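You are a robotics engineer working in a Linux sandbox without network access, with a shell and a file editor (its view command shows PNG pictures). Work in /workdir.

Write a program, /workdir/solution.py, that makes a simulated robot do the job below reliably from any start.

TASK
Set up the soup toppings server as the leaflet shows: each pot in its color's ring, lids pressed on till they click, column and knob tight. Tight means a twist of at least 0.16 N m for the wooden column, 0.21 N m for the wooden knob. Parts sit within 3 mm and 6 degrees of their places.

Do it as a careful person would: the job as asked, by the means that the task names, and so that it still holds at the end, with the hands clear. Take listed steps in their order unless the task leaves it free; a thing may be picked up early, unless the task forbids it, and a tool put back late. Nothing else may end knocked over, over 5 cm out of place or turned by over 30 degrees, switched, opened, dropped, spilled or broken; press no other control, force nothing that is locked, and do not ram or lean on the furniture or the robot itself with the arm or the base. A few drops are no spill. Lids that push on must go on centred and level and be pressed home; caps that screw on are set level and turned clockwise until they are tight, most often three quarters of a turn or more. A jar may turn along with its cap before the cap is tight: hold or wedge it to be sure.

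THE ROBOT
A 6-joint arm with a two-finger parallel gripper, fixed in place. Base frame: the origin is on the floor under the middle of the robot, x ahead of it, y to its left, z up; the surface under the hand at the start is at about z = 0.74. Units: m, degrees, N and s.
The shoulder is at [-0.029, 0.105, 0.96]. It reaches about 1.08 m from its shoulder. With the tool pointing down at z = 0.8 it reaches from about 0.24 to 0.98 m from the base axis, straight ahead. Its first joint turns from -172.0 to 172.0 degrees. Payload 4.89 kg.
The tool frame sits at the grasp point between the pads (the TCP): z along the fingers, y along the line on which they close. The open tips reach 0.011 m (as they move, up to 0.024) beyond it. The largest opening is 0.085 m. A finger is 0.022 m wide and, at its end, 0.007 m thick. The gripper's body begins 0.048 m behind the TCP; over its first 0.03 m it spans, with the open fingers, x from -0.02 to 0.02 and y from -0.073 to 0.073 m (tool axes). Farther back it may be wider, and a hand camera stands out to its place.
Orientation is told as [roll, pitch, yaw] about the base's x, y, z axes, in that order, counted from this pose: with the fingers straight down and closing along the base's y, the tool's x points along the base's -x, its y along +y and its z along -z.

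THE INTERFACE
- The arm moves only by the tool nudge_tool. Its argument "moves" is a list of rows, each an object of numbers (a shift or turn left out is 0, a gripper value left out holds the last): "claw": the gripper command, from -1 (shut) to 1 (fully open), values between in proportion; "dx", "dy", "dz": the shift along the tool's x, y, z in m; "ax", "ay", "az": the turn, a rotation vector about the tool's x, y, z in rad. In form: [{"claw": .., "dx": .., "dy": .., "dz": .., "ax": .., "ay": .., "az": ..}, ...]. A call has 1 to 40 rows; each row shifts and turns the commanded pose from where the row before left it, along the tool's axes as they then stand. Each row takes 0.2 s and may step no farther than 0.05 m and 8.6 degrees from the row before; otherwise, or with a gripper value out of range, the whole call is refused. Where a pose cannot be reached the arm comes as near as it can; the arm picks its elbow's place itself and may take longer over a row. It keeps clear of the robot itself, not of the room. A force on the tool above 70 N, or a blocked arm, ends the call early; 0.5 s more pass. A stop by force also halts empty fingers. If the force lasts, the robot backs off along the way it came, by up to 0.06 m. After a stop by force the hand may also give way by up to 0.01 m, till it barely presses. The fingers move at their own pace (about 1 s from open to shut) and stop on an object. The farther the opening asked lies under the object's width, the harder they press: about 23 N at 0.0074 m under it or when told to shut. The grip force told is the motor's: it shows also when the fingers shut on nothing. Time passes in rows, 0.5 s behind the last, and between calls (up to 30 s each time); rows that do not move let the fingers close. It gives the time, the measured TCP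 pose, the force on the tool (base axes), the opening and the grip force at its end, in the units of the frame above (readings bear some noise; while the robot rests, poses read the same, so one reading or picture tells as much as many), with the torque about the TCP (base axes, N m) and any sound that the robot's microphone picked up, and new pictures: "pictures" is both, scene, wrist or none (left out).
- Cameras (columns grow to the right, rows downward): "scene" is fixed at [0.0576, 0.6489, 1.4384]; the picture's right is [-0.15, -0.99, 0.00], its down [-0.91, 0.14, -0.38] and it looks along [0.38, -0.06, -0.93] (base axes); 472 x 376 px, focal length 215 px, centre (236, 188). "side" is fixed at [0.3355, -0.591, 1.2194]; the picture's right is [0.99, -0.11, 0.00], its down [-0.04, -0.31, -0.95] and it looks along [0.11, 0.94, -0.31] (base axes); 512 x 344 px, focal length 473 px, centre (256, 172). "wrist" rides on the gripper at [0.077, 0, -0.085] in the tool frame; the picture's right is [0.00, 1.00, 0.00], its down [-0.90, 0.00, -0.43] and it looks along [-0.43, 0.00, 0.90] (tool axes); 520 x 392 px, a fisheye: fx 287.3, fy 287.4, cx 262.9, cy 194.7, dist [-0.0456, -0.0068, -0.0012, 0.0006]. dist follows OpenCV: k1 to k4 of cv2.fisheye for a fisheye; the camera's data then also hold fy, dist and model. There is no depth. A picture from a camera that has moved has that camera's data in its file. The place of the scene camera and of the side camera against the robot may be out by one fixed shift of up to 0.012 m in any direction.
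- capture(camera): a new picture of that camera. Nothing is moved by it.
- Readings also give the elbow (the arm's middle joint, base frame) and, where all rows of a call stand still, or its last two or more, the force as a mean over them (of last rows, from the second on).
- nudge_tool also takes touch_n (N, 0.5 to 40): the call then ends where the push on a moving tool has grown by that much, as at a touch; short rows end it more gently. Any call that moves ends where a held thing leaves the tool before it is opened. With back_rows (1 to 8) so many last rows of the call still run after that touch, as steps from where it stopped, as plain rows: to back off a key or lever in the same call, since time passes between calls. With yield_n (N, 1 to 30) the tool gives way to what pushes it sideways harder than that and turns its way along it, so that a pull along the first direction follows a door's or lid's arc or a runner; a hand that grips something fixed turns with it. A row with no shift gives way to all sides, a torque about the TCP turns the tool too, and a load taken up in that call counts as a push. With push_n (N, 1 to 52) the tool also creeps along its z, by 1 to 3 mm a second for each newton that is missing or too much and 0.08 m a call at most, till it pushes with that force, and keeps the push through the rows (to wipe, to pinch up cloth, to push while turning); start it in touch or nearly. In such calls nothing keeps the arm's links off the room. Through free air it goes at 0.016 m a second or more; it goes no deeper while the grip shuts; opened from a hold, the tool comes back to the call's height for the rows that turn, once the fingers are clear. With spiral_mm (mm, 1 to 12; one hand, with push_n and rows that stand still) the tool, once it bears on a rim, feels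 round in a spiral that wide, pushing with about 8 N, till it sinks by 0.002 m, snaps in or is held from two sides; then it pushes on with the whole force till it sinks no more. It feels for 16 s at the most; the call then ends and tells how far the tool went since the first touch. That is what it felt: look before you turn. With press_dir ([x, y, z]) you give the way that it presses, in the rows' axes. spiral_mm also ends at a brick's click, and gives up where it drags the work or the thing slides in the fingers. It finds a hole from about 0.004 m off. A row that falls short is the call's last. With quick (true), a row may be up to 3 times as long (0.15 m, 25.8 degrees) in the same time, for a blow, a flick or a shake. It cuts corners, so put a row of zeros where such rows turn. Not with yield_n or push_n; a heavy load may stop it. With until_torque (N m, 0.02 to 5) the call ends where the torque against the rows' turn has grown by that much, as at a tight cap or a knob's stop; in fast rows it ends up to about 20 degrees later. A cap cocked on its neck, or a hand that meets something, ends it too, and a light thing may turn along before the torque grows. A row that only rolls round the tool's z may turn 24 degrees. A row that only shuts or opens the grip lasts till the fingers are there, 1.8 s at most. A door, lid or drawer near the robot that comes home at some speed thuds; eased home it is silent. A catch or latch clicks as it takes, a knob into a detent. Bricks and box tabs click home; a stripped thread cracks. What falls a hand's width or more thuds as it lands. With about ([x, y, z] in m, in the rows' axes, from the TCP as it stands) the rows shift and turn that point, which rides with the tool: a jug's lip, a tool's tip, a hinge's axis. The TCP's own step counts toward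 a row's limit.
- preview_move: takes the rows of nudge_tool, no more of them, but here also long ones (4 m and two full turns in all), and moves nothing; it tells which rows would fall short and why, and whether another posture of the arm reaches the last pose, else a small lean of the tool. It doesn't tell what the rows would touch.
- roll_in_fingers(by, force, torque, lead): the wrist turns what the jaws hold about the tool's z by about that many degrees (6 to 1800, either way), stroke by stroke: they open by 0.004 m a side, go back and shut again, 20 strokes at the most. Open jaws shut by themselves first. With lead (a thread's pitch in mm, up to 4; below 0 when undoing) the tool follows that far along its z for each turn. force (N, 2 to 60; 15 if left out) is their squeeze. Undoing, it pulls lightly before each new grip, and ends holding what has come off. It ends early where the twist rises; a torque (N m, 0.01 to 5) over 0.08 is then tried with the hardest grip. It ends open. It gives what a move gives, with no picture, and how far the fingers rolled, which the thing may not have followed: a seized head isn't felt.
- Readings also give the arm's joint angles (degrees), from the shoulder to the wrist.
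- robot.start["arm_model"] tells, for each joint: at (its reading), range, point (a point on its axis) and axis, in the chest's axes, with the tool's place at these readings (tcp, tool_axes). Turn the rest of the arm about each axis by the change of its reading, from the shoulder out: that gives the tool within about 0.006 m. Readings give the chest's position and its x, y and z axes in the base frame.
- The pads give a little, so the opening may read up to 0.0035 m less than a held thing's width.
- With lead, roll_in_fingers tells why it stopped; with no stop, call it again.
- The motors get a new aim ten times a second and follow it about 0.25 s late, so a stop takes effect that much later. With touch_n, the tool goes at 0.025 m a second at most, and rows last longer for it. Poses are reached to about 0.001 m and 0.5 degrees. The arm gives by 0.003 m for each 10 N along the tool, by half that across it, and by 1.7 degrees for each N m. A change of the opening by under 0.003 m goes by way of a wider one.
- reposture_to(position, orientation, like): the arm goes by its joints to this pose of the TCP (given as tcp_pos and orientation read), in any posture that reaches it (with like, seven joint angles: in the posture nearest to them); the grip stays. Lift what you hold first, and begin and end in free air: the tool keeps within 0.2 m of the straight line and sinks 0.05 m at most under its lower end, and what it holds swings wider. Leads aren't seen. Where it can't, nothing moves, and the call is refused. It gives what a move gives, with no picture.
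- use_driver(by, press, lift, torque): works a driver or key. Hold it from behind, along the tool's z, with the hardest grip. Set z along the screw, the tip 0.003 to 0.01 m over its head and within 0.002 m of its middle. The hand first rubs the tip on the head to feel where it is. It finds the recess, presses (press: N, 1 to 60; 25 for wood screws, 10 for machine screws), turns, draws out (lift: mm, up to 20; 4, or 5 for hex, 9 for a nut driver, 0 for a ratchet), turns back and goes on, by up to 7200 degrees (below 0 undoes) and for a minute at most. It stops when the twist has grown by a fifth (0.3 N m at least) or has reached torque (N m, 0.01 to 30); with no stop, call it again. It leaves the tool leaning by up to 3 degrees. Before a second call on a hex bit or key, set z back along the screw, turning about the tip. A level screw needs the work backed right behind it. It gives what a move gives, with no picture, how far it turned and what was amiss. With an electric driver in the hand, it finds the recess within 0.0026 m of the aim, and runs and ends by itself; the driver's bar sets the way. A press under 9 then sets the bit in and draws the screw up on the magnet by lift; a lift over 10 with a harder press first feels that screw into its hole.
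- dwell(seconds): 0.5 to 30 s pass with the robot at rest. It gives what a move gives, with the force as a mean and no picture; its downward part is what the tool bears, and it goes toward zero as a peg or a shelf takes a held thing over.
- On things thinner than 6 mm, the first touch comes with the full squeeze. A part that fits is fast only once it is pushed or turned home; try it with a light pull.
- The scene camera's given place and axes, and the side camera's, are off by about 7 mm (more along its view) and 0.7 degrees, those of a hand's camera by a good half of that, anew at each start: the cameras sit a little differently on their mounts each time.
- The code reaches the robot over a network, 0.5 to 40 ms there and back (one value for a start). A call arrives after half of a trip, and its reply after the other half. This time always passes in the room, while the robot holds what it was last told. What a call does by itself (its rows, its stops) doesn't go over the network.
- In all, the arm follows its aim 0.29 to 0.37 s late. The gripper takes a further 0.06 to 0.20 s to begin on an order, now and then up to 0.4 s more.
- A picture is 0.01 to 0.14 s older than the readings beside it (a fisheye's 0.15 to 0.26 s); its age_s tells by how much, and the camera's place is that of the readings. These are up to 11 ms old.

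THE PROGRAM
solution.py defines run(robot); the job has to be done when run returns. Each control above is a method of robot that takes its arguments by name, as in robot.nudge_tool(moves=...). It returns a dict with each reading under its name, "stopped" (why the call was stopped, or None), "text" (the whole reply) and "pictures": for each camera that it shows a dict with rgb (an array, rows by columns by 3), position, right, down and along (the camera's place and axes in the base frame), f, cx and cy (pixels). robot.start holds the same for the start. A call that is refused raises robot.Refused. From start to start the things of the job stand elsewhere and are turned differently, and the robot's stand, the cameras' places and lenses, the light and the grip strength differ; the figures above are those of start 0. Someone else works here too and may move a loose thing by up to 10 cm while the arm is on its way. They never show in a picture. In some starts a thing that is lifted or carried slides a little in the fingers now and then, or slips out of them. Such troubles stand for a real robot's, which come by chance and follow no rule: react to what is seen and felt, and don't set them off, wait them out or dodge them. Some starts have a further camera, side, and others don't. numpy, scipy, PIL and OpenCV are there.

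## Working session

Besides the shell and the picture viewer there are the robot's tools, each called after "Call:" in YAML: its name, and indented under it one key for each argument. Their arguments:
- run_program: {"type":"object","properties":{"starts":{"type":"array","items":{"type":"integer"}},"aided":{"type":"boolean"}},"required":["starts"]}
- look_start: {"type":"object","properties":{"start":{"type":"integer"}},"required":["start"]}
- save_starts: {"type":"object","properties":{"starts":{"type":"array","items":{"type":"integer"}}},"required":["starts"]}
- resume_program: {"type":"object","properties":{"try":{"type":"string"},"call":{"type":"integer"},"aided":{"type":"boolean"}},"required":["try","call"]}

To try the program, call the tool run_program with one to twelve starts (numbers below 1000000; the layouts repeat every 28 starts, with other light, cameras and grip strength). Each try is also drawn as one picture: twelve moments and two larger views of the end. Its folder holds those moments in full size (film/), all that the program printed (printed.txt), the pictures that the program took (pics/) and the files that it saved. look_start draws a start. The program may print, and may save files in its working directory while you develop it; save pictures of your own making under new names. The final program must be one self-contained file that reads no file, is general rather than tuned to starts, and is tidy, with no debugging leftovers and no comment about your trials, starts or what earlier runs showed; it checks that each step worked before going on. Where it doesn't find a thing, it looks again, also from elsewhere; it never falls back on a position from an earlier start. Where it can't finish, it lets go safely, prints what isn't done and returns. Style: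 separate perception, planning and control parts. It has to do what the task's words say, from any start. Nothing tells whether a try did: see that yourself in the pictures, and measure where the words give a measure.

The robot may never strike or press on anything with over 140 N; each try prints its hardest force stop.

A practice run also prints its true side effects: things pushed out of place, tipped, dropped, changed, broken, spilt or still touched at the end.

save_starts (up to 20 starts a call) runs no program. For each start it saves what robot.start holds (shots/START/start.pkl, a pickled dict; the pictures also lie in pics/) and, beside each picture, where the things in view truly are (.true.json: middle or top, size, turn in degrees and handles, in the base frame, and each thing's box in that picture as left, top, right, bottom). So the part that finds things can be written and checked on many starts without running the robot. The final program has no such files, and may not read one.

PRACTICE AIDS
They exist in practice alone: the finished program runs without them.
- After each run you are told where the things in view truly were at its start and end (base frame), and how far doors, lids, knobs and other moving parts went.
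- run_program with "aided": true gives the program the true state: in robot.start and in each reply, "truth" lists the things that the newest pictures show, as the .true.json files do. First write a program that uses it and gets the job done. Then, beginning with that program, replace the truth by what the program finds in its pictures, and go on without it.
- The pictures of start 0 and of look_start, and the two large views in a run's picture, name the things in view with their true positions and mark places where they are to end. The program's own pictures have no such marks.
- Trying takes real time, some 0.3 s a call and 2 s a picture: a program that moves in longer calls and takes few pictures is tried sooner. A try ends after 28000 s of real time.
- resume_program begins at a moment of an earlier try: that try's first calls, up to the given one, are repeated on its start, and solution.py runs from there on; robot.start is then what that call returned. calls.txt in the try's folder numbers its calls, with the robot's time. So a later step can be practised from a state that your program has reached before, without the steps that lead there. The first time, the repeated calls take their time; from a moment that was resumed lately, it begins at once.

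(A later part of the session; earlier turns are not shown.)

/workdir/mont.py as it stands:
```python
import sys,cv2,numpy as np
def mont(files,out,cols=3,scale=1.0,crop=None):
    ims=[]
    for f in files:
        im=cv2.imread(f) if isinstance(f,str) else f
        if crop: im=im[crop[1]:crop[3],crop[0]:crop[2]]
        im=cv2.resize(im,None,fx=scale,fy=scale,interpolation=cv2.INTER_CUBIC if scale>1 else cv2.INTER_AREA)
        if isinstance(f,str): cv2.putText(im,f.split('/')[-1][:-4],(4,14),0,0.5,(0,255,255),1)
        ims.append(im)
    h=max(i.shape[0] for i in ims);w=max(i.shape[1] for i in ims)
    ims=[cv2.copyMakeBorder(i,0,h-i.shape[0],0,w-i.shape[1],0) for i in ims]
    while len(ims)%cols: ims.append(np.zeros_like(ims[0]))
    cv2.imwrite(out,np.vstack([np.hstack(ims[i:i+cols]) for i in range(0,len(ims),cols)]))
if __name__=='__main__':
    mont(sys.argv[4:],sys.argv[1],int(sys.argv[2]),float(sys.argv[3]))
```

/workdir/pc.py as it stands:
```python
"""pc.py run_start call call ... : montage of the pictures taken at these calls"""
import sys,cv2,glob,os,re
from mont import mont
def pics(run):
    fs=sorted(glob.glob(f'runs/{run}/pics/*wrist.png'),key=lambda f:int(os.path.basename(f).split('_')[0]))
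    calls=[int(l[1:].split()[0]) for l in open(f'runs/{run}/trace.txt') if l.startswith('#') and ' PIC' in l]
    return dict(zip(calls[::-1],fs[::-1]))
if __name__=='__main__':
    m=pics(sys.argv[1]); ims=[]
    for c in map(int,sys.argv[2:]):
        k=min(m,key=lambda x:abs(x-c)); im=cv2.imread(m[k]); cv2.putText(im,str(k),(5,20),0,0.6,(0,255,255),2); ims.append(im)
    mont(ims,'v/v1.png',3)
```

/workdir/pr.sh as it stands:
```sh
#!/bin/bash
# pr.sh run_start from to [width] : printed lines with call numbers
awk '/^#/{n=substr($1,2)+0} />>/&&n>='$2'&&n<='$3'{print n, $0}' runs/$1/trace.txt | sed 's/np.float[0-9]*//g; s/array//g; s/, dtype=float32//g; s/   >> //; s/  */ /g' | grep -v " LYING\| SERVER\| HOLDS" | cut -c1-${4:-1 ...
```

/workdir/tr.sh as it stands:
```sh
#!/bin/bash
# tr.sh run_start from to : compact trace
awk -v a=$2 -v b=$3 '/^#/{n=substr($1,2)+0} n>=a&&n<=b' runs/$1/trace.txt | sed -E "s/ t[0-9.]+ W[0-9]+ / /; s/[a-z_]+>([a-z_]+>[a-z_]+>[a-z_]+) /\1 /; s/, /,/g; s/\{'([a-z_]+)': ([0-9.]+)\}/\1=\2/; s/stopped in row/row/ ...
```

Call:
run_program:
  starts: [63,66,67,68,69,70,71,72]

```text
start 63: the program ran to its end; ended at 1478 s after 905 calls; force stops 0; side effects: none; picture: runs/037_start63/film.png
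truly, at the start (base frame, m): marble server middle [0.412, 0.505, 0.765], turned -43.0 degrees; cheese pot middle [0.1, 0.825, 0.769], turned 10.0 degrees; chives pot middle [0.054, 0.701, 0.772], turned -41.0 degrees; bacon pot middle [0.199, 0.424, 0.764], turned 106.0 degrees; croutons pot middle [0.177, 0.709, 0.772], turned -70.0 degrees; carrot pot middle [0.342, 0.891, 0.764], turned 60.0 degrees; onion pot middle [-0.078, 0.681, 0.764], turned 49.0 degrees; topping spoon middle [0.219, 0.863, 0.806], turned -45.0 degrees; topping spoon middle [0.279, 0.803, 0.806], turned -45.0 degrees; topping spoon middle [0.339, 0.743, 0.806], turned -45.0 degrees; cracker dish middle [0.654, 0.456, 0.759], turned -10.0 degrees; pot lid middle [0.36, 0.25, 0.746], turned -42.0 degrees; pot lid middle [0.685, 0.093, 0.746], turned 102.0 degrees; pot lid middle [0.555, 0.078, 0.746], turned 25.0 degrees; pot lid middle [0.559, 0.345, 0.754], turned -132.0 degrees; pot lid middle [0.314, 0.337, 0.746], turned 63.0 degrees
truly, at the end (base frame, m): marble server middle [0.413, 0.505, 0.765], turned -43.0 degrees; cheese pot middle [0.467, 0.455, 0.786], turned -45.0 degrees; chives pot middle [0.484, 0.526, 0.786], turned -42.0 degrees; bacon pot middle [0.43, 0.577, 0.786], turned -45.0 degrees; croutons pot middle [0.359, 0.556, 0.786], turned -43.0 degrees; carrot pot middle [0.342, 0.484, 0.786], turned -44.0 degrees; onion pot middle [0.397, 0.434, 0.786], turned -44.0 degrees; topping spoon middle [0.318, 0.528, 0.82], turned -45.0 degrees; topping spoon middle [0.441, 0.411, 0.82], turned -42.0 degrees; topping spoon middle [0.481, 0.576, 0.82], turned -43.0 degrees; cracker dish middle [0.412, 0.505, 0.878], turned 5.0 degrees; pot lid middle [0.43, 0.577,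 0.808], turned -16.0 degrees; pot lid middle [0.359, 0.556, 0.808], turned 151.0 degrees; pot lid middle [0.342, 0.484, 0.808], turned 90.0 degrees; pot lid middle [0.397, 0.434, 0.808], turned -118.0 degrees; pot lid middle [0.484, 0.526, 0.808], turned 70.0 degrees
#389 The yellow pot does not go in; taking it anew.
#682 The column took a twist of 0.26 N m.
#797 The knob took a twist of 0.35 N m.
calls 905 pics 123 cpu 82 wall 1019 mem 437

start 66: the program ran to its end; ended at 1364 s after 761 calls; force stops 0; side effects: none; picture: runs/037_start66/film.png
truly, at the start (base frame, m): marble server middle [0.417, 0.419, 0.765], turned 52.0 degrees; cheese pot middle [0.138, 0.786, 0.764], turned -165.0 degrees; chives pot middle [0.495, 0.906, 0.764], turned -116.0 degrees; bacon pot middle [0.163, 0.53, 0.764], turned -111.0 degrees; croutons pot middle [0.327, 0.626, 0.772], turned 145.0 degrees; carrot pot middle [0.206, 0.835, 0.764], turned -145.0 degrees; onion pot middle [0.34, 0.943, 0.764], turned 154.0 degrees; topping spoon middle [0.325, 0.827, 0.806], turned -45.0 degrees; topping spoon middle [0.385, 0.767, 0.806], turned -45.0 degrees; topping spoon middle [0.445, 0.707, 0.806], turned -45.0 degrees; cracker dish middle [0.795, 0.085, 0.751], turned -146.0 degrees; pot lid middle [0.532, 0.569, 0.746], turned 175.0 degrees; pot lid middle [0.692, 0.173, 0.754], turned -127.0 degrees; pot lid middle [0.482, 0.215, 0.746], turned 124.0 degrees; pot lid middle [0.682, 0.526, 0.746], turned 127.0 degrees; pot lid middle [0.594, 0.138, 0.746], turned 155.0 degrees
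truly, at the end (base frame, m): marble server middle [0.417, 0.419, 0.765], turned 52.0 degrees; cheese pot middle [0.462, 0.477, 0.786], turned 53.0 degrees; chives pot middle [0.391, 0.487, 0.786], turned 52.0 degrees; bacon pot middle [0.345, 0.43, 0.786], turned 49.0 degrees; croutons pot middle [0.373, 0.361, 0.786], turned 51.0 degrees; carrot pot middle [0.443, 0.351, 0.786], turned 45.0 degrees; onion pot middle [0.49, 0.407, 0.786], turned 50.0 degrees; topping spoon middle [0.339, 0.479, 0.82], turned 52.0 degrees; topping spoon middle [0.508, 0.456, 0.82], turned 54.0 degrees; topping spoon middle [0.403, 0.321, 0.82], turned 53.0 degrees; cracker dish middle [0.417, 0.419, 0.878], turned -117.0 degrees; pot lid middle [0.49, 0.407, 0.808], turned 176.0 degrees; pot lid middle [0.373, 0.361, 0.808], turned -114.0 degrees; pot lid middle [0.391, 0.487, 0.808], turned 156.0 degrees; pot lid middle [0.462, 0.477, 0.808], turned 128.0 degrees; pot lid middle [0.345, 0.43, 0.808], turned -173.0 degrees
#46 The blue pot slipped out of the fingers; looking for it.
#137 The orange pot slipped out of the fingers; looking for it.
#531 The column took a twist of 0.28 N m.
#653 The knob took a twist of 0.36 N m.
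calls 761 pics 153 cpu 93 wall 895 mem 438

start 67: the program ran to its end; ended at 1388 s after 728 calls; force stops 0; side effects: none; picture: runs/037_start67/film.png
truly, at the start (base frame, m): marble server middle [0.519, 0.505, 0.765], turned -46.0 degrees; cheese pot middle [0.174, 0.502, 0.764], turned 139.0 degrees; chives pot middle [0.083, 0.763, 0.764], turned -87.0 degrees; bacon pot middle [0.359, 0.372, 0.764], turned 174.0 degrees; croutons pot middle [0.365, 0.59, 0.772], turned 96.0 degrees; carrot pot middle [0.324, 0.955, 0.764], turned 17.0 degrees; onion pot middle [0.215, 0.666, 0.772], turned -63.0 degrees; topping spoon middle [0.325, 0.827, 0.806], turned -45.0 degrees; topping spoon middle [0.385, 0.767, 0.806], turned -45.0 degrees; topping spoon middle [0.445, 0.707, 0.806], turned -45.0 degrees; cracker dish middle [0.747, 0.432, 0.759], turned 63.0 degrees; pot lid middle [0.677, 0.335, 0.754], turned 60.0 degrees; pot lid middle [0.466, 0.267, 0.746], turned -98.0 degrees; pot lid middle [0.672, 0.011, 0.746], turned 10.0 degrees; pot lid middle [0.915, 0.292, 0.751], turned -138.0 degrees; pot lid middle [0.814, 0.2, 0.754], turned -165.0 degrees
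truly, at the end (base frame, m): marble server middle [0.519, 0.505, 0.765], turned -46.0 degrees; cheese pot middle [0.57, 0.453, 0.786], turned -45.0 degrees; chives pot middle [0.59, 0.523, 0.786], turned -46.0 degrees; bacon pot middle [0.54, 0.575, 0.786], turned -45.0 degrees; croutons pot middle [0.469, 0.558, 0.786], turned -45.0 degrees; carrot pot middle [0.449, 0.489, 0.786], turned -48.0 degrees; onion pot middle [0.499, 0.435, 0.786], turned -46.0 degrees; topping spoon middle [0.425, 0.533, 0.82], turned -45.0 degrees; topping spoon middle [0.542, 0.409, 0.82], turned -45.0 degrees; topping spoon middle [0.59, 0.572, 0.82], turned -46.0 degrees; cracker dish middle [0.519, 0.504, 0.878], turned 70.0 degrees; pot lid middle [0.59, 0.523, 0.808], turned 64.0 degrees; pot lid middle [0.57, 0.453, 0.808], turned -115.0 degrees; pot lid middle [0.54, 0.575, 0.808], turned 89.0 degrees; pot lid middle [0.469, 0.558, 0.808], turned -105.0 degrees; pot lid middle [0.499, 0.435, 0.808], turned -132.0 degrees
#193 The orange pot slipped out of the fingers; looking for it.
#361 The lid slipped out of the fingers; looking for it.
#516 The column took a twist of 0.27 N m.
#621 The knob took a twist of 0.36 N m.
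calls 728 pics 150 cpu 116 wall 964 mem 439

start 68: the program ran to its end; ended at 1281 s after 753 calls; force stops 0; side effects: none; picture: runs/037_start68/film.png
truly, at the start (base frame, m): marble server middle [0.356, 0.531, 0.765], turned -50.0 degrees; cheese pot middle [-0.062, 0.533, 0.764], turned 175.0 degrees; chives pot middle [0.165, 0.755, 0.772], turned 10.0 degrees; bacon pot middle [0.039, 0.58, 0.764], turned -145.0 degrees; croutons pot middle [0.12, 0.676, 0.772], turned 62.0 degrees; carrot pot middle [0.288, 0.851, 0.764], turned 64.0 degrees; onion pot middle [-0.106, 0.783, 0.764], turned -60.0 degrees; topping spoon middle [0.148, 0.863, 0.806], turned -45.0 degrees; topping spoon middle [0.208, 0.803, 0.806], turned -45.0 degrees; topping spoon middle [0.269, 0.742, 0.806], turned -45.0 degrees; cracker dish middle [0.555, 0.421, 0.759], turned -45.0 degrees; pot lid middle [0.402, 0.331, 0.754], turned -39.0 degrees; pot lid middle [0.151, 0.415, 0.746], turned -160.0 degrees; pot lid middle [0.723, 0.358, 0.751], turned -92.0 degrees; pot lid middle [0.302, 0.285, 0.746], turned -100.0 degrees; pot lid middle [0.497, 0.091, 0.746], turned -98.0 degrees
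truly, at the end (base frame, m): marble server middle [0.356, 0.531, 0.765], turned -50.0 degrees; cheese pot middle [0.403, 0.474, 0.786], turned -48.0 degrees; chives pot middle [0.428, 0.542, 0.786], turned -51.0 degrees; bacon pot middle [0.381, 0.599, 0.786], turned -49.0 degrees; croutons pot middle [0.309, 0.587, 0.786], turned -49.0 degrees; carrot pot middle [0.285, 0.518, 0.786], turned -49.0 degrees; onion pot middle [0.33, 0.462, 0.786], turned -53.0 degrees; topping spoon middle [0.263, 0.564, 0.82], turned -50.0 degrees; topping spoon middle [0.373, 0.434, 0.82], turned -49.0 degrees; topping spoon middle [0.431, 0.593, 0.82], turned -50.0 degrees; cracker dish middle [0.357, 0.531, 0.878], turned -33.0 degrees; pot lid middle [0.403, 0.474, 0.808], turned -39.0 degrees; pot lid middle [0.285, 0.518, 0.808], turned -159.0 degrees; pot lid middle [0.33, 0.462, 0.808], turned -135.0 degrees; pot lid middle [0.428, 0.542, 0.808], turned -90.0 degrees; pot lid middle [0.309, 0.587, 0.808], turned -58.0 degrees
#302 The lid is not where it was; looking for it.
#468 The column took a twist of 0.27 N m.
#580 The knob took a twist of 0.35 N m.
calls 753 pics 127 cpu 83 wall 897 mem 438

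start 69: the program ran to its end; ended at 1301 s after 841 calls; force stops 0; side effects: none; picture: runs/037_start69/film.png
truly, at the start (base frame, m): marble server middle [0.437, 0.407, 0.765], turned -151.0 degrees; cheese pot middle [0.367, 0.88, 0.764], turned 126.0 degrees; chives pot middle [0.161, 0.495, 0.764], turned -161.0 degrees; bacon pot middle [0.044, 0.606, 0.764], turned 88.0 degrees; croutons pot middle [0.603, 0.525, 0.764], turned 55.0 degrees; carrot pot middle [0.34, 0.607, 0.772], turned 85.0 degrees; onion pot middle [0.159, 0.677, 0.772], turned -101.0 degrees; topping spoon middle [0.29, 0.792, 0.806], turned -45.0 degrees; topping spoon middle [0.35, 0.732, 0.806], turned -45.0 degrees; topping spoon middle [0.41, 0.672, 0.806], turned -45.0 degrees; cracker dish middle [0.833, 0.422, 0.751], turned 37.0 degrees; pot lid middle [0.536, 0.095, 0.746], turned 142.0 degrees; pot lid middle [0.561, 0.202, 0.754], turned 143.0 degrees; pot lid middle [0.946, 0.224, 0.746], turned -106.0 degrees; pot lid middle [0.651, 0.261, 0.754], turned 134.0 degrees; pot lid middle [0.853, 0.14, 0.746], turned 30.0 degrees
truly, at the end (base frame, m): marble server middle [0.436, 0.407, 0.765], turned -151.0 degrees; cheese pot middle [0.372, 0.371, 0.786], turned -150.0 degrees; chives pot middle [0.435, 0.334, 0.786], turned -151.0 degrees; bacon pot middle [0.499, 0.371, 0.786], turned -150.0 degrees; croutons pot middle [0.499, 0.443, 0.786], turned -154.0 degrees; carrot pot middle [0.436, 0.48, 0.786], turned -152.0 degrees; onion pot middle [0.373, 0.444, 0.786], turned -149.0 degrees; topping spoon middle [0.486, 0.491, 0.82], turned -149.0 degrees; topping spoon middle [0.338, 0.408, 0.82], turned -150.0 degrees; topping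 spoon middle [0.484, 0.322, 0.82], turned -150.0 degrees; cracker dish middle [0.437, 0.406, 0.878], turned 29.0 degrees; pot lid middle [0.499, 0.443, 0.808], turned -179.0 degrees; pot lid middle [0.373, 0.444, 0.808], turned 172.0 degrees; pot lid middle [0.372, 0.371, 0.808], turned -76.0 degrees; pot lid middle [0.435, 0.334, 0.808], turned 153.0 degrees; pot lid middle [0.499, 0.371, 0.808], turned 49.0 degrees
#389 The column took a twist of 0.26 N m.
#505 The knob took a twist of 0.34 N m.
#795 The spoon does not go in; taking it anew.
calls 841 pics 117 cpu 77 wall 881 mem 438

start 70: the program ran to its end; ended at 1331 s after 780 calls; force stops 0; side effects: none; picture: runs/037_start70/film.png
truly, at the start (base frame, m): marble server middle [0.453, 0.505, 0.765], turned -47.0 degrees; cheese pot middle [0.199, 0.765, 0.772], turned -148.0 degrees; chives pot middle [0.069, 0.531, 0.764], turned -147.0 degrees; bacon pot middle [0.263, 0.461, 0.764], turned 113.0 degrees; croutons pot middle [0.306, 0.717, 0.772], turned -7.0 degrees; carrot pot middle [0.045, 0.734, 0.764], turned 58.0 degrees; onion pot middle [0.274, 0.578, 0.772], turned 148.0 degrees; topping spoon middle [0.28, 0.846, 0.806], turned -45.0 degrees; topping spoon middle [0.341, 0.786, 0.806], turned -45.0 degrees; topping spoon middle [0.401, 0.726, 0.806], turned -45.0 degrees; cracker dish middle [0.804, 0.431, 0.751], turned 142.0 degrees; pot lid middle [0.525, 0.274, 0.754], turned -45.0 degrees; pot lid middle [0.764, 0.189, 0.752], turned 43.0 degrees; pot lid middle [0.576, 0.366, 0.754], turned 49.0 degrees; pot lid middle [0.817, 0.283, 0.754], turned 4.0 degrees; pot lid middle [0.607, 0.224, 0.754], turned -128.0 degrees
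truly, at the end (base frame, m): marble server middle [0.453, 0.505, 0.765], turned -48.0 degrees; cheese pot middle [0.503, 0.451, 0.786], turned -47.0 degrees; chives pot middle [0.525, 0.521, 0.786], turned -47.0 degrees; bacon pot middle [0.475, 0.574, 0.786], turned -49.0 degrees; croutons pot middle [0.404, 0.559, 0.786], turned -50.0 degrees; carrot pot middle [0.382, 0.489, 0.786], turned -50.0 degrees; onion pot middle [0.432, 0.436, 0.786], turned -47.0 degrees; topping spoon middle [0.36, 0.536, 0.82], turned -46.0 degrees; topping spoon middle [0.473, 0.41, 0.82], turned -48.0 degrees; topping spoon middle [0.525, 0.572, 0.82], turned -48.0 degrees; cracker dish middle [0.453, 0.505, 0.878], turned 147.0 degrees; pot lid middle [0.404, 0.559, 0.808], turned -2.0 degrees; pot lid middle [0.475, 0.574, 0.808], turned 108.0 degrees; pot lid middle [0.432, 0.436, 0.808], turned 63.0 degrees; pot lid middle [0.503, 0.451, 0.808], turned 27.0 degrees; pot lid middle [0.382, 0.489, 0.808], turned -86.0 degrees
#173 The yellow pot slipped out of the fingers; looking for it.
#356 The lid slipped out of the fingers; looking for it.
#494 The column took a twist of 0.27 N m.
#638 The knob took a twist of 0.35 N m.
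calls 780 pics 133 cpu 94 wall 908 mem 439

start 71: the program ran to its end; ended at 1283 s after 714 calls; force stops 0; side effects: none; picture: runs/037_start71/film.png
truly, at the start (base frame, m): marble server middle [0.48, 0.469, 0.765], turned -46.0 degrees; cheese pot middle [0.344, 0.628, 0.772], turned -77.0 degrees; chives pot middle [0.238, 0.716, 0.772], turned -14.0 degrees; bacon pot middle [0.332, 0.291, 0.764], turned -50.0 degrees; croutons pot middle [0.416, 0.835, 0.764], turned -135.0 degrees; carrot pot middle [0.218, 0.854, 0.764], turned 27.0 degrees; onion pot middle [0.046, 0.698, 0.764], turned 51.0 degrees; topping spoon middle [0.29, 0.792, 0.806], turned -45.0 degrees; topping spoon middle [0.35, 0.732, 0.806], turned -45.0 degrees; topping spoon middle [0.41, 0.672, 0.806], turned -45.0 degrees; cracker dish middle [0.881, 0.416, 0.751], turned 110.0 degrees; pot lid middle [0.754, 0.208, 0.754], turned 130.0 degrees; pot lid middle [0.727, 0.058, 0.75], turned 98.0 degrees; pot lid middle [0.437, 0.167, 0.746], turned -100.0 degrees; pot lid middle [0.585, 0.144, 0.751], turned -113.0 degrees; pot lid middle [0.641, 0.219, 0.754], turned -137.0 degrees
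truly, at the end (base frame, m): marble server middle [0.48, 0.469, 0.765], turned -46.0 degrees; cheese pot middle [0.531, 0.416, 0.786], turned -45.0 degrees; chives pot middle [0.551, 0.487, 0.786], turned -47.0 degrees; bacon pot middle [0.5, 0.538, 0.786], turned -47.0 degrees; croutons pot middle [0.431, 0.521, 0.786], turned -45.0 degrees; carrot pot middle [0.41, 0.451, 0.786], turned -47.0 degrees; onion pot middle [0.461, 0.398, 0.786], turned -44.0 degrees; topping spoon middle [0.55, 0.537, 0.82], turned -46.0 degrees; topping spoon middle [0.386, 0.495, 0.82], turned -45.0 degrees; topping spoon middle [0.505, 0.373, 0.82], turned -45.0 degrees; cracker dish middle [0.481, 0.469, 0.878], turned 119.0 degrees; pot lid middle [0.531, 0.416, 0.808], turned 154.0 degrees; pot lid middle [0.461, 0.398, 0.808], turned 142.0 degrees; pot lid middle [0.41, 0.451, 0.808], turned -76.0 degrees; pot lid middle [0.431, 0.521, 0.808], turned -90.0 degrees; pot lid middle [0.5, 0.538, 0.808], turned -102.0 degrees
#143 The yellow pot slipped out of the fingers; looking for it.
#365 The column slipped out of the fingers; looking for it.
#482 The column took a twist of 0.29 N m.
#608 The knob took a twist of 0.35 N m.
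calls 714 pics 136 cpu 90 wall 870 mem 436

start 72: the program ran to its end; ended at 1265 s after 691 calls; force stops 0; side effects: none; picture: runs/037_start72/film.png
truly, at the start (base frame, m): marble server middle [0.562, 0.467, 0.765], turned -48.0 degrees; cheese pot middle [0.405, 0.693, 0.772], turned -68.0 degrees; chives pot middle [0.312, 0.396, 0.764], turned 101.0 degrees; bacon pot middle [0.4, 0.304, 0.764], turned -108.0 degrees; croutons pot middle [0.191, 0.476, 0.764], turned -138.0 degrees; carrot pot middle [0.144, 0.656, 0.764], turned -143.0 degrees; onion pot middle [0.286, 0.63, 0.772], turned 146.0 degrees; topping spoon middle [0.384, 0.799, 0.806], turned -43.0 degrees; topping spoon middle [0.447, 0.741, 0.806], turned -43.0 degrees; topping spoon middle [0.509, 0.683, 0.806], turned -43.0 degrees; cracker dish middle [0.767, 0.35, 0.759], turned -45.0 degrees; pot lid middle [0.493, 0.238, 0.746], turned 34.0 degrees; pot lid middle [0.931, 0.148, 0.746], turned 69.0 degrees; pot lid middle [0.641, 0.044, 0.746], turned 78.0 degrees; pot lid middle [0.831, 0.109, 0.752], turned -27.0 degrees; pot lid middle [0.793, 0.19, 0.754], turned -128.0 degrees
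truly, at the end (base frame, m): marble server middle [0.562, 0.467, 0.765], turned -48.0 degrees; cheese pot middle [0.612, 0.413, 0.786], turned -48.0 degrees; chives pot middle [0.633, 0.483, 0.786], turned -47.0 degrees; bacon pot middle [0.584, 0.536, 0.786], turned -49.0 degrees; croutons pot middle [0.513, 0.52, 0.786], turned -47.0 degrees; carrot pot middle [0.49, 0.451, 0.786], turned -44.0 degrees; onion pot middle [0.539, 0.397, 0.786], turned -47.0 degrees; topping spoon middle [0.468, 0.497, 0.82], turned -47.0 degrees; topping spoon middle [0.583, 0.372, 0.82], turned -47.0 degrees; topping spoon middle [0.634, 0.534, 0.82], turned -48.0 degrees; cracker dish middle [0.562, 0.467, 0.878], turned -39.0 degrees; pot lid middle [0.539, 0.397, 0.808], turned 47.0 degrees; pot lid middle [0.633, 0.483, 0.808], turned 101.0 degrees; pot lid middle [0.49, 0.451, 0.808], turned 101.0 degrees; pot lid middle [0.584, 0.536, 0.808], turned 15.0 degrees; pot lid middle [0.513, 0.52, 0.808], turned -147.0 degrees
#46 The orange pot is not where it was; looking for it.
#96 The purple pot slipped out of the fingers; looking for it.
#181 The green pot slipped out of the fingers; looking for it.
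#472 The column took a twist of 0.27 N m.
#582 The knob took a twist of 0.35 N m.
calls 691 pics 146 cpu 94 wall 878 mem 439
```

```bash
cd /workdir; ./pr.sh 037_start66 137 230 | grep "LABEL\|SEATED\|orange"; echo; ./pr.sh 037_start63 150 420 200| head -40; echo; ./tr.sh 037_start69 505 800 150 | grep -v "settle\|aim_at\|>force\|insert>slide" | head -90
```

```text
137 The orange pot slipped out of the fingers; looking for it.
151 WHERE orange pot ['[0.262 0.717 0.771] t0 m0.52', '[0.098 0.368 0.775] t103 m0.33']
155 EXAMINE orange pot [0.2619 0.7175 0.7472] [-0.2 -0.1 0.9] t0 m0.59
155 GRIP orange pot seat cost 0.4 pitch 0 open 0.064 turn 0
159 EXAMINE orange pot [0.2617 0.7174 0.748 ] [-0.2 -0.3 -0. ] t0 m0.60
159 GRIP orange pot seat cost 0.3 pitch 0 open 0.064 turn 0
167 HOLD orange pot [0. 0. 0.] 0.0
178 SEATED orange pot [ 0.6 1.2 -1.4] 0.57
186 LABEL orange pot 37.5 3.1 5 [-0.3 0.5 -0. ]
194 SEATED orange pot [-0.4 1.2 -2. ] 0.53
198 LABEL orange pot 66.1 3.2 3 [ 0.1 0.6 -0. ]
206 SEATED orange pot [-1.6 1. -1.1] 0.56
210 LABEL orange pot -103.5 4.7 3 [-1.3 0.7 -0. ]
220 SEATED orange pot [ 0.9 0.3 -0.5] 0.58
228 LABEL orange pot 39.0 2.3 5 [-0.7 0.6 0. ]

156 HOLD red pot [-0.3 0. 0. ] 0.0
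162 SEATED red pot [ 0.4 -0.3 -0.3] 0.62
166 LABEL red pot -1.2 29.6 3 [ 0.4 -0.3 0. ]
166 GRIP yellow pot seat cost 0.2 pitch 0 open 0.064 turn 0
170 EXAMINE yellow pot [0.1002 0.8244 0.7447] [-1.9 13.9 2.8] t17 m0.54
170 GRIP yellow pot seat cost 2.2 pitch 8 open 0.064 turn 0
178 HOLD yellow pot [-12.9 -0.4 0.1] 22.5
282 HOLD yellow pot [-0. 0. 0.] 0.0
389 The yellow pot does not go in; taking it anew.
392 HOLD yellow pot [-7.7 0.3 -2.3] 10.0
402 GRIP yellow pot seat cost 0.6 pitch 0 open 0.064 turn 0
406 EXAMINE yellow pot [-0.0783 0.6813 0.7401] [0.1 0.7 0. ] t0 m0.78
406 GRIP yellow pot seat cost 0.0 pitch 0 open 0.064 turn 0
414 HOLD yellow pot [0. 0. 0.] 0.0

#505 screw_down>tighten>roll [0.4362,0.4071,0.9196] [-0.2,-0.1,49.4] F[0.7,-0.1,0.6] T[-0.01,0.0,0.33] w0.0279 
 >> TIGHT knob 0.343 -0.01 [0.24 0.26 0.27 0.26 0.34 0.28 0.37 0.32 0.34]
 >> The knob took a twist of 0.34 N m.
#506 set_in>let_go>set_opening [0.4362,0.4071,0.9196] [-0.1,-0.1,48.8] F[0.04,0.03,-0.2] T[-0.01,0.01,-0.03] w0.0353 
#507 let_go>withdraw [0.4358,0.4071,0.9897] [-0.2,-0.1,48.8] F[0.3,-0.1,0.4] T[0.02,0.0,-0.02] w0.0353 
#508 install>check_seated>view [0.4358,0.4071,0.9896] [-0.1,-0.1,48.9] F[-0.22,0.28,-0.31] T[0.02,0.06,-0.01] w0.0353 PIC 
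 >> SEATED knob [ 0.6 1. -1.2] 0.77
 >> Done: the knob.
 >> GRIP spoon seat cost 4.0 pitch 0 open 0.032 turn 130
#509 look_from>travel [0.4164,0.6739,0.9104] [-0.2,-5.0,17.2] F[-0.3,0.0,0.1] T[-0.01,0.01,0.0] w0.085 
#510 look_round>look_from>view [0.4167,0.6737,0.9106] [-0.1,-5.0,17.3] F[0.1,-0.27,-0.02] T[0.0,0.0,-0.04] w0.085 PIC 
#511 look_from>travel [0.4112,0.6797,0.9085] [-0.4,-5.2,92.4] F[0.6,0.0,-0.6] T[-0.01,0.03,0.01] w0.085 
#512 look_round>look_from>view [0.4112,0.6797,0.9084] [-0.4,-5.2,92.3] F[-0.46,-0.32,0.05] T[-0.02,0.0,-0.03] w0.085 PIC 
 >> EXAMINE spoon [0.4103 0.6717 0.7455] [-0.8 -0.3 2.6] t0 m0.51
 >> INBOWL 0.68
 >> GRIP spoon seat cost 3.8 pitch 0 open 0.032 turn 50
#513 grasp>travel [0.4104,0.6705,0.8949] [0.3,-0.1,133.9] F[0.7,0.8,-0.2] T[0.03,0.01,0.01] w0.0323 
#514 take>grasp touch_n=3 [0.4093,0.6729,0.8294] [0.0,0.2,134.4] F[-0.4,0.6,0.9] T[-0.02,-0.01,-0.03] w0.0323 
#516 take>grasp>set_opening [0.4096,0.672,0.8233] [0.0,-0.5,133.9] F[-0.12,0.08,-0.1] T[0.0,0.03,0.01] w0.0088 
#517 pick_up>take [0.4094,0.671,0.8997] [0.2,-0.2,133.9] F[-0.5,0.3,0.1] T[-0.03,0.03,0.02] w0.0088 
#518 look_from>travel [0.4634,0.3214,1.0294] [0.0,0.0,79.3] F[-0.4,1.1,0.1] T[-0.01,-0.01,-0.04] w0.0088 
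#519 look_from>travel [0.4653,0.3258,0.9507] [0.0,0.0,79.4] F[0.3,-0.3,-0.5] T[0.0,-0.02,0.0] w0.0088 
#520 hover>look_from>view [0.4653,0.3258,0.9508] [0.0,0.0,79.4] F[0.11,-0.32,-0.24] T[0.01,-0.02,0.0] w0.0088 PIC 
#521 look_from>travel [0.5036,0.3186,0.9373] [0.0,0.0,79.4] F[0.1,0.2,-0.3] T[-0.01,0.0,-0.01] w0.0088 
#522 hover>look_from>view [0.5034,0.3187,0.9374] [0.0,0.0,79.4] F[0.17,-0.04,-0.3] T[0.01,0.0,-0.01] w0.0088 PIC 
#523 look_from>travel [0.4845,0.3218,0.9297] [0.0,0.0,79.9] F[1.0,-0.1,-1.1] T[0.01,0.02,0.02] w0.0088 
#524 hover>look_from>view [0.4845,0.3219,0.9299] [0.0,0.0,79.9] F[-0.11,-0.01,-0.27] T[0.03,0.01,0.02] w0.0088 PIC 
 >> FOOT 2.02 1.29 [ 1.1 0.4 -0. ]
 >> SPOONHOLD 0.0088 [0. 0. 0.]
 >> SERVER [0.1 0.1 0. ] 0.08 0.5
#532 insert>sink>slide touch_n=3.0 [0.4846,0.3213,0.8373] [-0.1,-0.2,79.4] F[0.5,0.4,0.2] T[0.04,0.01,-0.03] w0.0088 row 38: touch 
#533 set_in>let_go>set_opening [0.4846,0.3213,0.8373] [-0.1,-0.2,79.4] F[0.02,0.15,0.0] T[-0.01,-0.02,0.0] w0.0155 
#534 let_go>withdraw [0.4849,0.32,0.9064] [-0.1,-0.2,79.4] F[-0.8,-0.4,0.0] T[0.03,-0.04,0.02] w0.0155 
#535 look_from>travel [0.477,0.3684,0.9283] [0.0,17.1,94.5] F[0.5,0.5,-0.6] T[-0.02,-0.04,-0.01] w0.0852 
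#536 look_round>look_from>view [0.4772,0.3683,0.9284] [0.0,17.0,94.5] F[-0.05,-0.15,0.33] T[0.02,0.04,0.0] w0.0852 PIC 
#537 look_from>travel [0.4853,0.337,0.9445] [-0.2,-8.0,79.7] F[0.4,0.4,0.0] T[0.0,0.02,-0.02] w0.0852 
#538 look_round>look_from>view [0.4851,0.3372,0.9444] [-0.2,-7.9,79.7] F[-0.11,-0.17,0.26] T[0.0,0.02,0.02] w0.0852 PIC 
 >> BOWL 48 0.49 [ 0. -1.5 0. ]
#539 grasp>travel [0.4841,0.3214,0.95] [0.0,-0.4,77.5] F[-0.6,-0.6,-0.3] T[0.0,0.0,-0.04] w0.0151 
#540 turn_back>grasp touch_n=3 [0.4837,0.3221,0.884] [-0.1,0.1,77.5] F[0.1,0.7,-0.4] T[-0.03,0.03,0.0] w0.0151 
#542 turn_back>grasp>set_opening [0.4851,0.3214,0.8808] [0.4,0.3,77.5] F[0.25,0.04,0.09] T[0.0,0.01,-0.01] w0.0049 
#543 face_ahead>turn_back>roll [0.4846,0.3214,0.8808] [0.2,0.2,29.7] F[-0.1,0.7,-0.3] T[-0.01,0.01,-0.02] w0.0049 
#544 face_ahead>turn_back>set_opening [0.4846,0.3214,0.8808] [0.2,0.2,29.7] F[-0.14,0.09,0.06] T[0.0,0.01,0.05] w0.0158 
#545 turn_back>withdraw [0.4838,0.3215,0.9501] [0.2,0.2,29.7] F[1.2,0.1,-1.0] T[0.05,0.01,-0.04] w0.0158 
#546 look_from>travel [0.5243,0.3457,0.9287] [-0.3,17.2,29.7] F[0.6,0.2,-0.1] T[0.03,0.04,0.01] w0.0848 
#547 look_round>look_from>view [0.5242,0.3456,0.9288] [-0.3,17.1,29.7] F[-0.19,-0.04,-0.05] T[0.0,0.0,-0.04] w0.0848 PIC 
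#548 look_from>travel [0.4963,0.3314,0.943] [0.1,-7.9,29.4] F[1.2,0.7,0.3] T[0.0,-0.01,0.01] w0.0848 
#549 look_round>look_from>view [0.4963,0.3315,0.9429] [0.1,-7.8,29.4] F[-0.27,-0.14,0.11] T[-0.01,0.01,0.0] w0.0848 PIC 
 >> BOWL 0 0.5 [-0.3 0. 0. ]
 >> GRIP spoon seat cost 2.3 pitch 8 open 0.032 turn -0
#550 look_from>travel [0.2966,0.7946,0.9413] [0.0,-5.2,29.1] F[0.4,-0.7,0.0] T[0.02,0.0,0.02] w0.0848 
#551 look_from>travel [0.2966,0.7945,0.9129] [0.0,-5.0,28.6] F[0.2,0.2,0.5] T[0.01,-0.02,0.02] w0.0848 
#552 look_round>look_from>view [0.2966,0.7944,0.9129] [-0.1,-5.0,28.6] F[0.23,0.05,-0.06] T[0.01,0.0,0.01] w0.0848 PIC 
#553 look_from>travel [0.2854,0.7998,0.9139] [0.1,-5.1,104.1] F[0.3,-0.5,-1.0] T[0.01,0.01,-0.02] w0.0848 
#554 look_round>look_from>view [0.2855,0.7998,0.9141] [0.1,-5.1,104.0] F[0.14,0.34,-0.26] T[0.0,-0.02,0.0] w0.0848 PIC 
 >> EXAMINE spoon [0.2892 0.7915 0.7484] [ 0.1 0. -0.3] t0 m0.54
 >> INBOWL 0.73
 >> GRIP spoon seat cost 1.9 pitch 8 open 0.032 turn -0
#555 grasp>travel [0.2804,0.8017,0.8929] [0.0,7.6,133.8] F[-0.6,0.6,0.5] T[0.04,0.02,0.01] w0.0319 
#556 take>grasp touch_n=3 [0.2865,0.7932,0.8284] [-0.1,8.3,134.3] F[0.0,0.3,0.2] T[-0.02,0.04,-0.01] w0.0319 
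#558 take>grasp>set_opening [0.2878,0.7941,0.8246] [0.3,8.0,133.8] F[-0.27,0.31,0.02] T[0.02,-0.03,-0.02] w0.0085 
#559 pick_up>take [0.2874,0.794,0.8991] [0.3,8.0,133.8] F[0.2,-0.9,0.2] T[0.03,0.0,-0.02] w0.0085 
#560 look_from>travel [0.3317,0.5397,0.9508] [-0.1,5.0,79.3] F[0.3,-0.2,0.1] T[-0.02,0.0,0.01] w0.0085 
#561 look_from>travel [0.4826,0.5112,0.9528] [0.3,7.9,29.4] F[0.0,-0.3,-0.8] T[0.01,0.03,0.0] w0.0085 
#562 hover>look_from>view [0.4825,0.5113,0.9528] [0.3,7.9,29.5] F[-0.26,-0.28,-0.51] T[0.03,0.02,0.02] w0.0085 PIC 
#563 look_from>travel [0.4988,0.4774,0.9393] [-0.2,8.1,29.4] F[-0.2,-0.4,-0.1] T[-0.01,0.0,-0.02] w0.0085 
#564 hover>look_from>view [0.4987,0.4776,0.9393] [-0.2,8.1,29.4] F[-0.11,0.23,-0.16] T[0.02,0.03,0.01] w0.0085 PIC 
#565 look_from>travel [0.4895,0.4916,0.9321] [0.0,7.9,29.5] F[-1.3,0.4,-0.2] T[-0.03,-0.01,-0.01] w0.0085 
#566 hover>look_from>view [0.4895,0.4916,0.9319] [0.0,7.9,29.5] F[-0.05,-0.06,-0.45] T[-0.01,0.03,-0.04] w0.0085 PIC 
 >> FOOT 2.39 1.52 [1.5 0.5 0.2]
 >> SPOONHOLD 0.0085 [0. 0. 0.]
 >> SERVER [-0. 0.1 0. ] 0.05 0.67
#570 insert>sink>slide touch_n=3.0 [0.4886,0.4928,0.8387] [0.0,7.9,29.5] F[-0.7,0.5,-0.2] T[-0.02,-0.01,0.0] w0.0085 row 38: touch 
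#571 set_in>let_go>set_opening [0.4886,0.4928,0.8387] [0.0,7.9,29.5] F[-0.21,0.04,0.01] T[-0.02,-0.01,0.01] w0.0156 
#572 let_go>withdraw [0.4967,0.4973,0.9069] [0.0,7.9,29.5] F[0.3,-0.5,-0.3] T[0.0,-0.01,-0.01] w0.0156 
#573 look_from>travel [0.5266,0.5167,0.9287] [-0.2,17.1,29.5] F[0.5,-0.8,-0.7] T[0.01,-0.02,-0.02] w0.0849 
#574 look_round>look_from>view [0.5266,0.5167,0.9288] [-0.2,17.1,29.5] F[-0.19,-0.3,-0.02] T[0.0,-0.03,0.0] w0.0849 PIC 
#575 look_from>travel [0.4978,0.5017,0.9428] [0.2,-8.1,29.5] F[-1.3,-0.6,-0.8] T[0.01,-0.03,0.02] w0.0849 
#576 look_round>look_from>view [0.4978,0.5016,0.943] [0.2,-8.0,29.5] F[0.18,-0.15,0.27] T[0.0,-0.04,0.0] w0.0849 PIC 
 >> BOWL 2 0.5 [-0.3 -0.3 0. ]
 >> GRIP spoon seat cost 2.6 pitch 8 open 0.032 turn -0
#577 look_from>travel [0.3572,0.7345,0.9108] [-0.1,-5.1,23.6] F[0.0,0.5,0.2] T[0.0,0.0,0.01] w0.0849 
#578 look_round>look_from>view [0.3573,0.7344,0.911] [-0.1,-5.1,23.6] F[0.22,0.27,0.04] T[-0.02,-0.01,-0.02] w0.0849 PIC 
#579 look_from>travel [0.3469,0.7386,0.9138] [0.2,-5.1,98.2] F[-0.6,0.9,0.9] T[-0.03,0.01,-0.03] w0.0849 
#580 look_round>look_from>view [0.3469,0.7386,0.9138] [0.2,-5.1,98.1] F[-0.28,-0.06,0.11] T[-0.03,0.0,-0.01] w0.0849 PIC 
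 >> EXAMINE spoon [0.3493 0.7316 0.7478] [0.1 0.1 0.3] t0 m0.54
 >> INBOWL 0.7
 >> GRIP spoon seat cost 2.2 pitch 8 open 0.032 turn -0
#581 grasp>travel [0.3583,0.7219,0.8927] [0.0,-7.7,134.2] F[0.6,-0.5,-0.8] T[0.0,-0.03,0.01] w0.0322 
#582 take>grasp touch_n=3 [0.3518,0.7286,0.8291] [-0.2,-8.1,134.2] F[-0.3,-0.6,-0.6] T[-0.01,-0.01,0.03] w0.0322 
```

```bash
cd /workdir; ./tr.sh 037_start69 583 705 130 | grep -v "settle\|aim_at\|>force\|insert>slide\|travel" | head -40;  ./pr.sh 037_start69 705 841; python3 pc.py 037_start69 589 591 593 697 699 701
```

```text
#584 take>grasp>set_opening [0.352,0.7286,0.8237] [0.5,-8.0,133.6] F[0.14,-0.01,0.07] T[0.01,0.01,0.03] w0.0089 
#585 pick_up>take [0.3514,0.729,0.8994] [0.5,-8.0,133.6] F[-0.7,-0.2,-0.7] T[-0.01,-0.01,0.02] w0.0089 
#588 hover>look_from>view [0.324,0.4213,0.9503] [-0.2,-8.4,29.9] F[0.24,-0.1,-0.28] T[-0.01,-0.01,0.02] w0.0089 PIC 
#590 hover>look_from>view [0.3415,0.3874,0.9384] [0.0,-8.0,29.3] F[0.13,-0.17,-0.46] T[0.0,0.01,-0.01] w0.0089 PIC 
#592 hover>look_from>view [0.3339,0.4058,0.9317] [0.0,-8.0,29.3] F[0.07,0.1,-0.39] T[0.02,0.02,0.02] w0.0089 PIC 
 >> FOOT 2.23 1.46 [ 0.4 0.4 -0.1]
 >> SPOONHOLD 0.0089 [0. 0. 0.]
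 >> SERVER [ 0.1 -0.1 0. ] -0.14 0.54
#601 insert>sink>slide touch_n=3.0 [0.3341,0.4057,0.863] [0.0,-8.0,29.3] F[-0.1,-0.1,-1.4] T[-0.03,0.02,0.01] w0.0089 row 26: touc
#605 insert>sink>slide touch_n=3.0 [0.333,0.4054,0.8629] [-0.2,-10.4,29.6] F[-0.4,0.0,-0.4] T[0.02,0.0,0.02] w0.0089 row 5: touch 
#615 insert>sink>slide touch_n=3.0 [0.3356,0.4052,0.8651] [-0.5,-10.8,29.6] F[-0.1,0.0,0.0] T[-0.03,0.01,0.0] w0.0089 row 4: touch
#619 insert>sink>slide touch_n=3.0 [0.3323,0.4061,0.8632] [-0.4,-8.9,29.6] F[1.0,1.1,-0.1] T[0.02,-0.02,-0.02] w0.0089 row 5: touc
#624 insert>sink>slide touch_n=3.0 [0.3346,0.4069,0.8648] [-0.3,-10.0,29.6] F[-0.5,0.4,-0.4] T[0.01,0.01,0.01] w0.0089 row 3: touc
#634 insert>sink>slide touch_n=3.0 [0.3316,0.4035,0.8629] [-0.5,-10.5,29.6] F[1.5,-0.2,-1.3] T[0.0,-0.06,0.02] w0.0089 row 5: touc
#638 insert>sink>slide touch_n=3.0 [0.3325,0.407,0.8629] [-0.9,-9.8,29.6] F[0.0,-0.4,0.1] T[0.0,0.01,0.02] w0.0089 row 5: touch 
#642 insert>sink>slide touch_n=3.0 [0.3345,0.4039,0.8643] [-0.5,-10.4,29.6] F[-0.1,-0.1,0.0] T[0.02,0.04,0.0] w0.0089 row 4: touch
#648 insert>sink>slide touch_n=3.0 [0.3358,0.4084,0.8651] [-0.5,-10.5,29.6] F[-0.3,0.5,0.5] T[0.0,-0.02,0.0] w0.0089 row 4: touch 
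#656 insert>sink>slide touch_n=3.0 [0.3293,0.4036,0.8655] [-0.4,-8.7,29.6] F[0.3,-0.1,0.0] T[0.0,0.02,0.0] w0.0089 row 4: touch 
#661 insert>sink>slide touch_n=3.0 [0.3335,0.4109,0.8654] [-0.8,-8.5,29.6] F[0.4,0.6,0.6] T[-0.01,-0.01,0.04] w0.0089 row 4: touch
#668 insert>sink>slide touch_n=3.0 [0.3338,0.401,0.8655] [-0.4,-8.7,29.6] F[0.6,-1.5,0.1] T[-0.02,0.03,0.0] w0.0089 row 4: touch 
#678 insert>sink>slide touch_n=3.0 [0.3306,0.4076,0.8656] [-0.3,-8.7,29.6] F[0.4,-0.6,0.1] T[-0.01,0.01,-0.01] w0.0089 row 4: touc
#682 insert>sink>slide touch_n=3.0 [0.3373,0.4042,0.8654] [-0.8,-8.5,29.1] F[-1.3,-0.5,0.7] T[0.04,-0.01,0.0] w0.0089 row 4: touch
#684 set_in>bring_in [0.3377,0.403,0.9344] [-0.8,-8.5,29.1] F[-1.0,-0.3,-0.6] T[-0.02,-0.01,0.01] w0.0089 
#686 hover>look_from>view [0.3212,0.4214,0.9497] [-0.3,-8.7,29.5] F[-0.18,0.11,0.09] T[0.03,0.06,0.02] w0.0089 PIC 
#688 hover>look_from>view [0.3433,0.3882,0.9398] [-0.3,-8.7,29.5] F[0.18,0.13,-0.47] T[-0.02,0.0,0.0] w0.0089 PIC 
#690 hover>look_from>view [0.3329,0.4063,0.9301] [-0.7,-8.5,30.1] F[-0.22,0.11,-0.55] T[0.0,0.04,-0.02] w0.0089 PIC 
 >> FOOT 2.22 1.43 [ 0. -0.4 0. ]
 >> SPOONHOLD 0.0089 [0. 0. 0.]
 >> SERVER [-0.4 0. 0. ] -0.14 0.57
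#694 insert>sink>slide touch_n=3.0 [0.3345,0.4053,0.8628] [-0.2,-8.7,29.5] F[-0.9,0.9,0.0] T[0.07,-0.01,0.0] w0.0089 row 26: touch
#703 insert>sink>slide touch_n=3.0 [0.3328,0.4046,0.8624] [-0.1,-11.2,29.5] F[-0.4,0.8,-0.1] T[0.0,-0.02,0.0] w0.0089 row 6: touch
795 The spoon does not go in; taking it anew.
802 FOOT 2.25 1.37 [ 0.4 0.4 -0.1]
802 SPOONHOLD 0.0089 [0. 0. 0.]
809 GRIP spoon seat cost 2.1 pitch 8 open 0.032 turn -0
813 EXAMINE spoon [0.4095 0.6715 0.7481] [-0.1 -0.3 0. ] t0 m0.51
813 INBOWL 0.71
813 GRIP spoon seat cost 2.2 pitch 8 open 0.032 turn -0
825 FOOT 2.15 1.45 [ 0.7 0. -0.1]
825 SPOONHOLD 0.009 [0. 0. 0.]
840 BOWL -2 0.55 [-0.3 -0.3 0. ]
840 Done: the spoons in their sockets.
```

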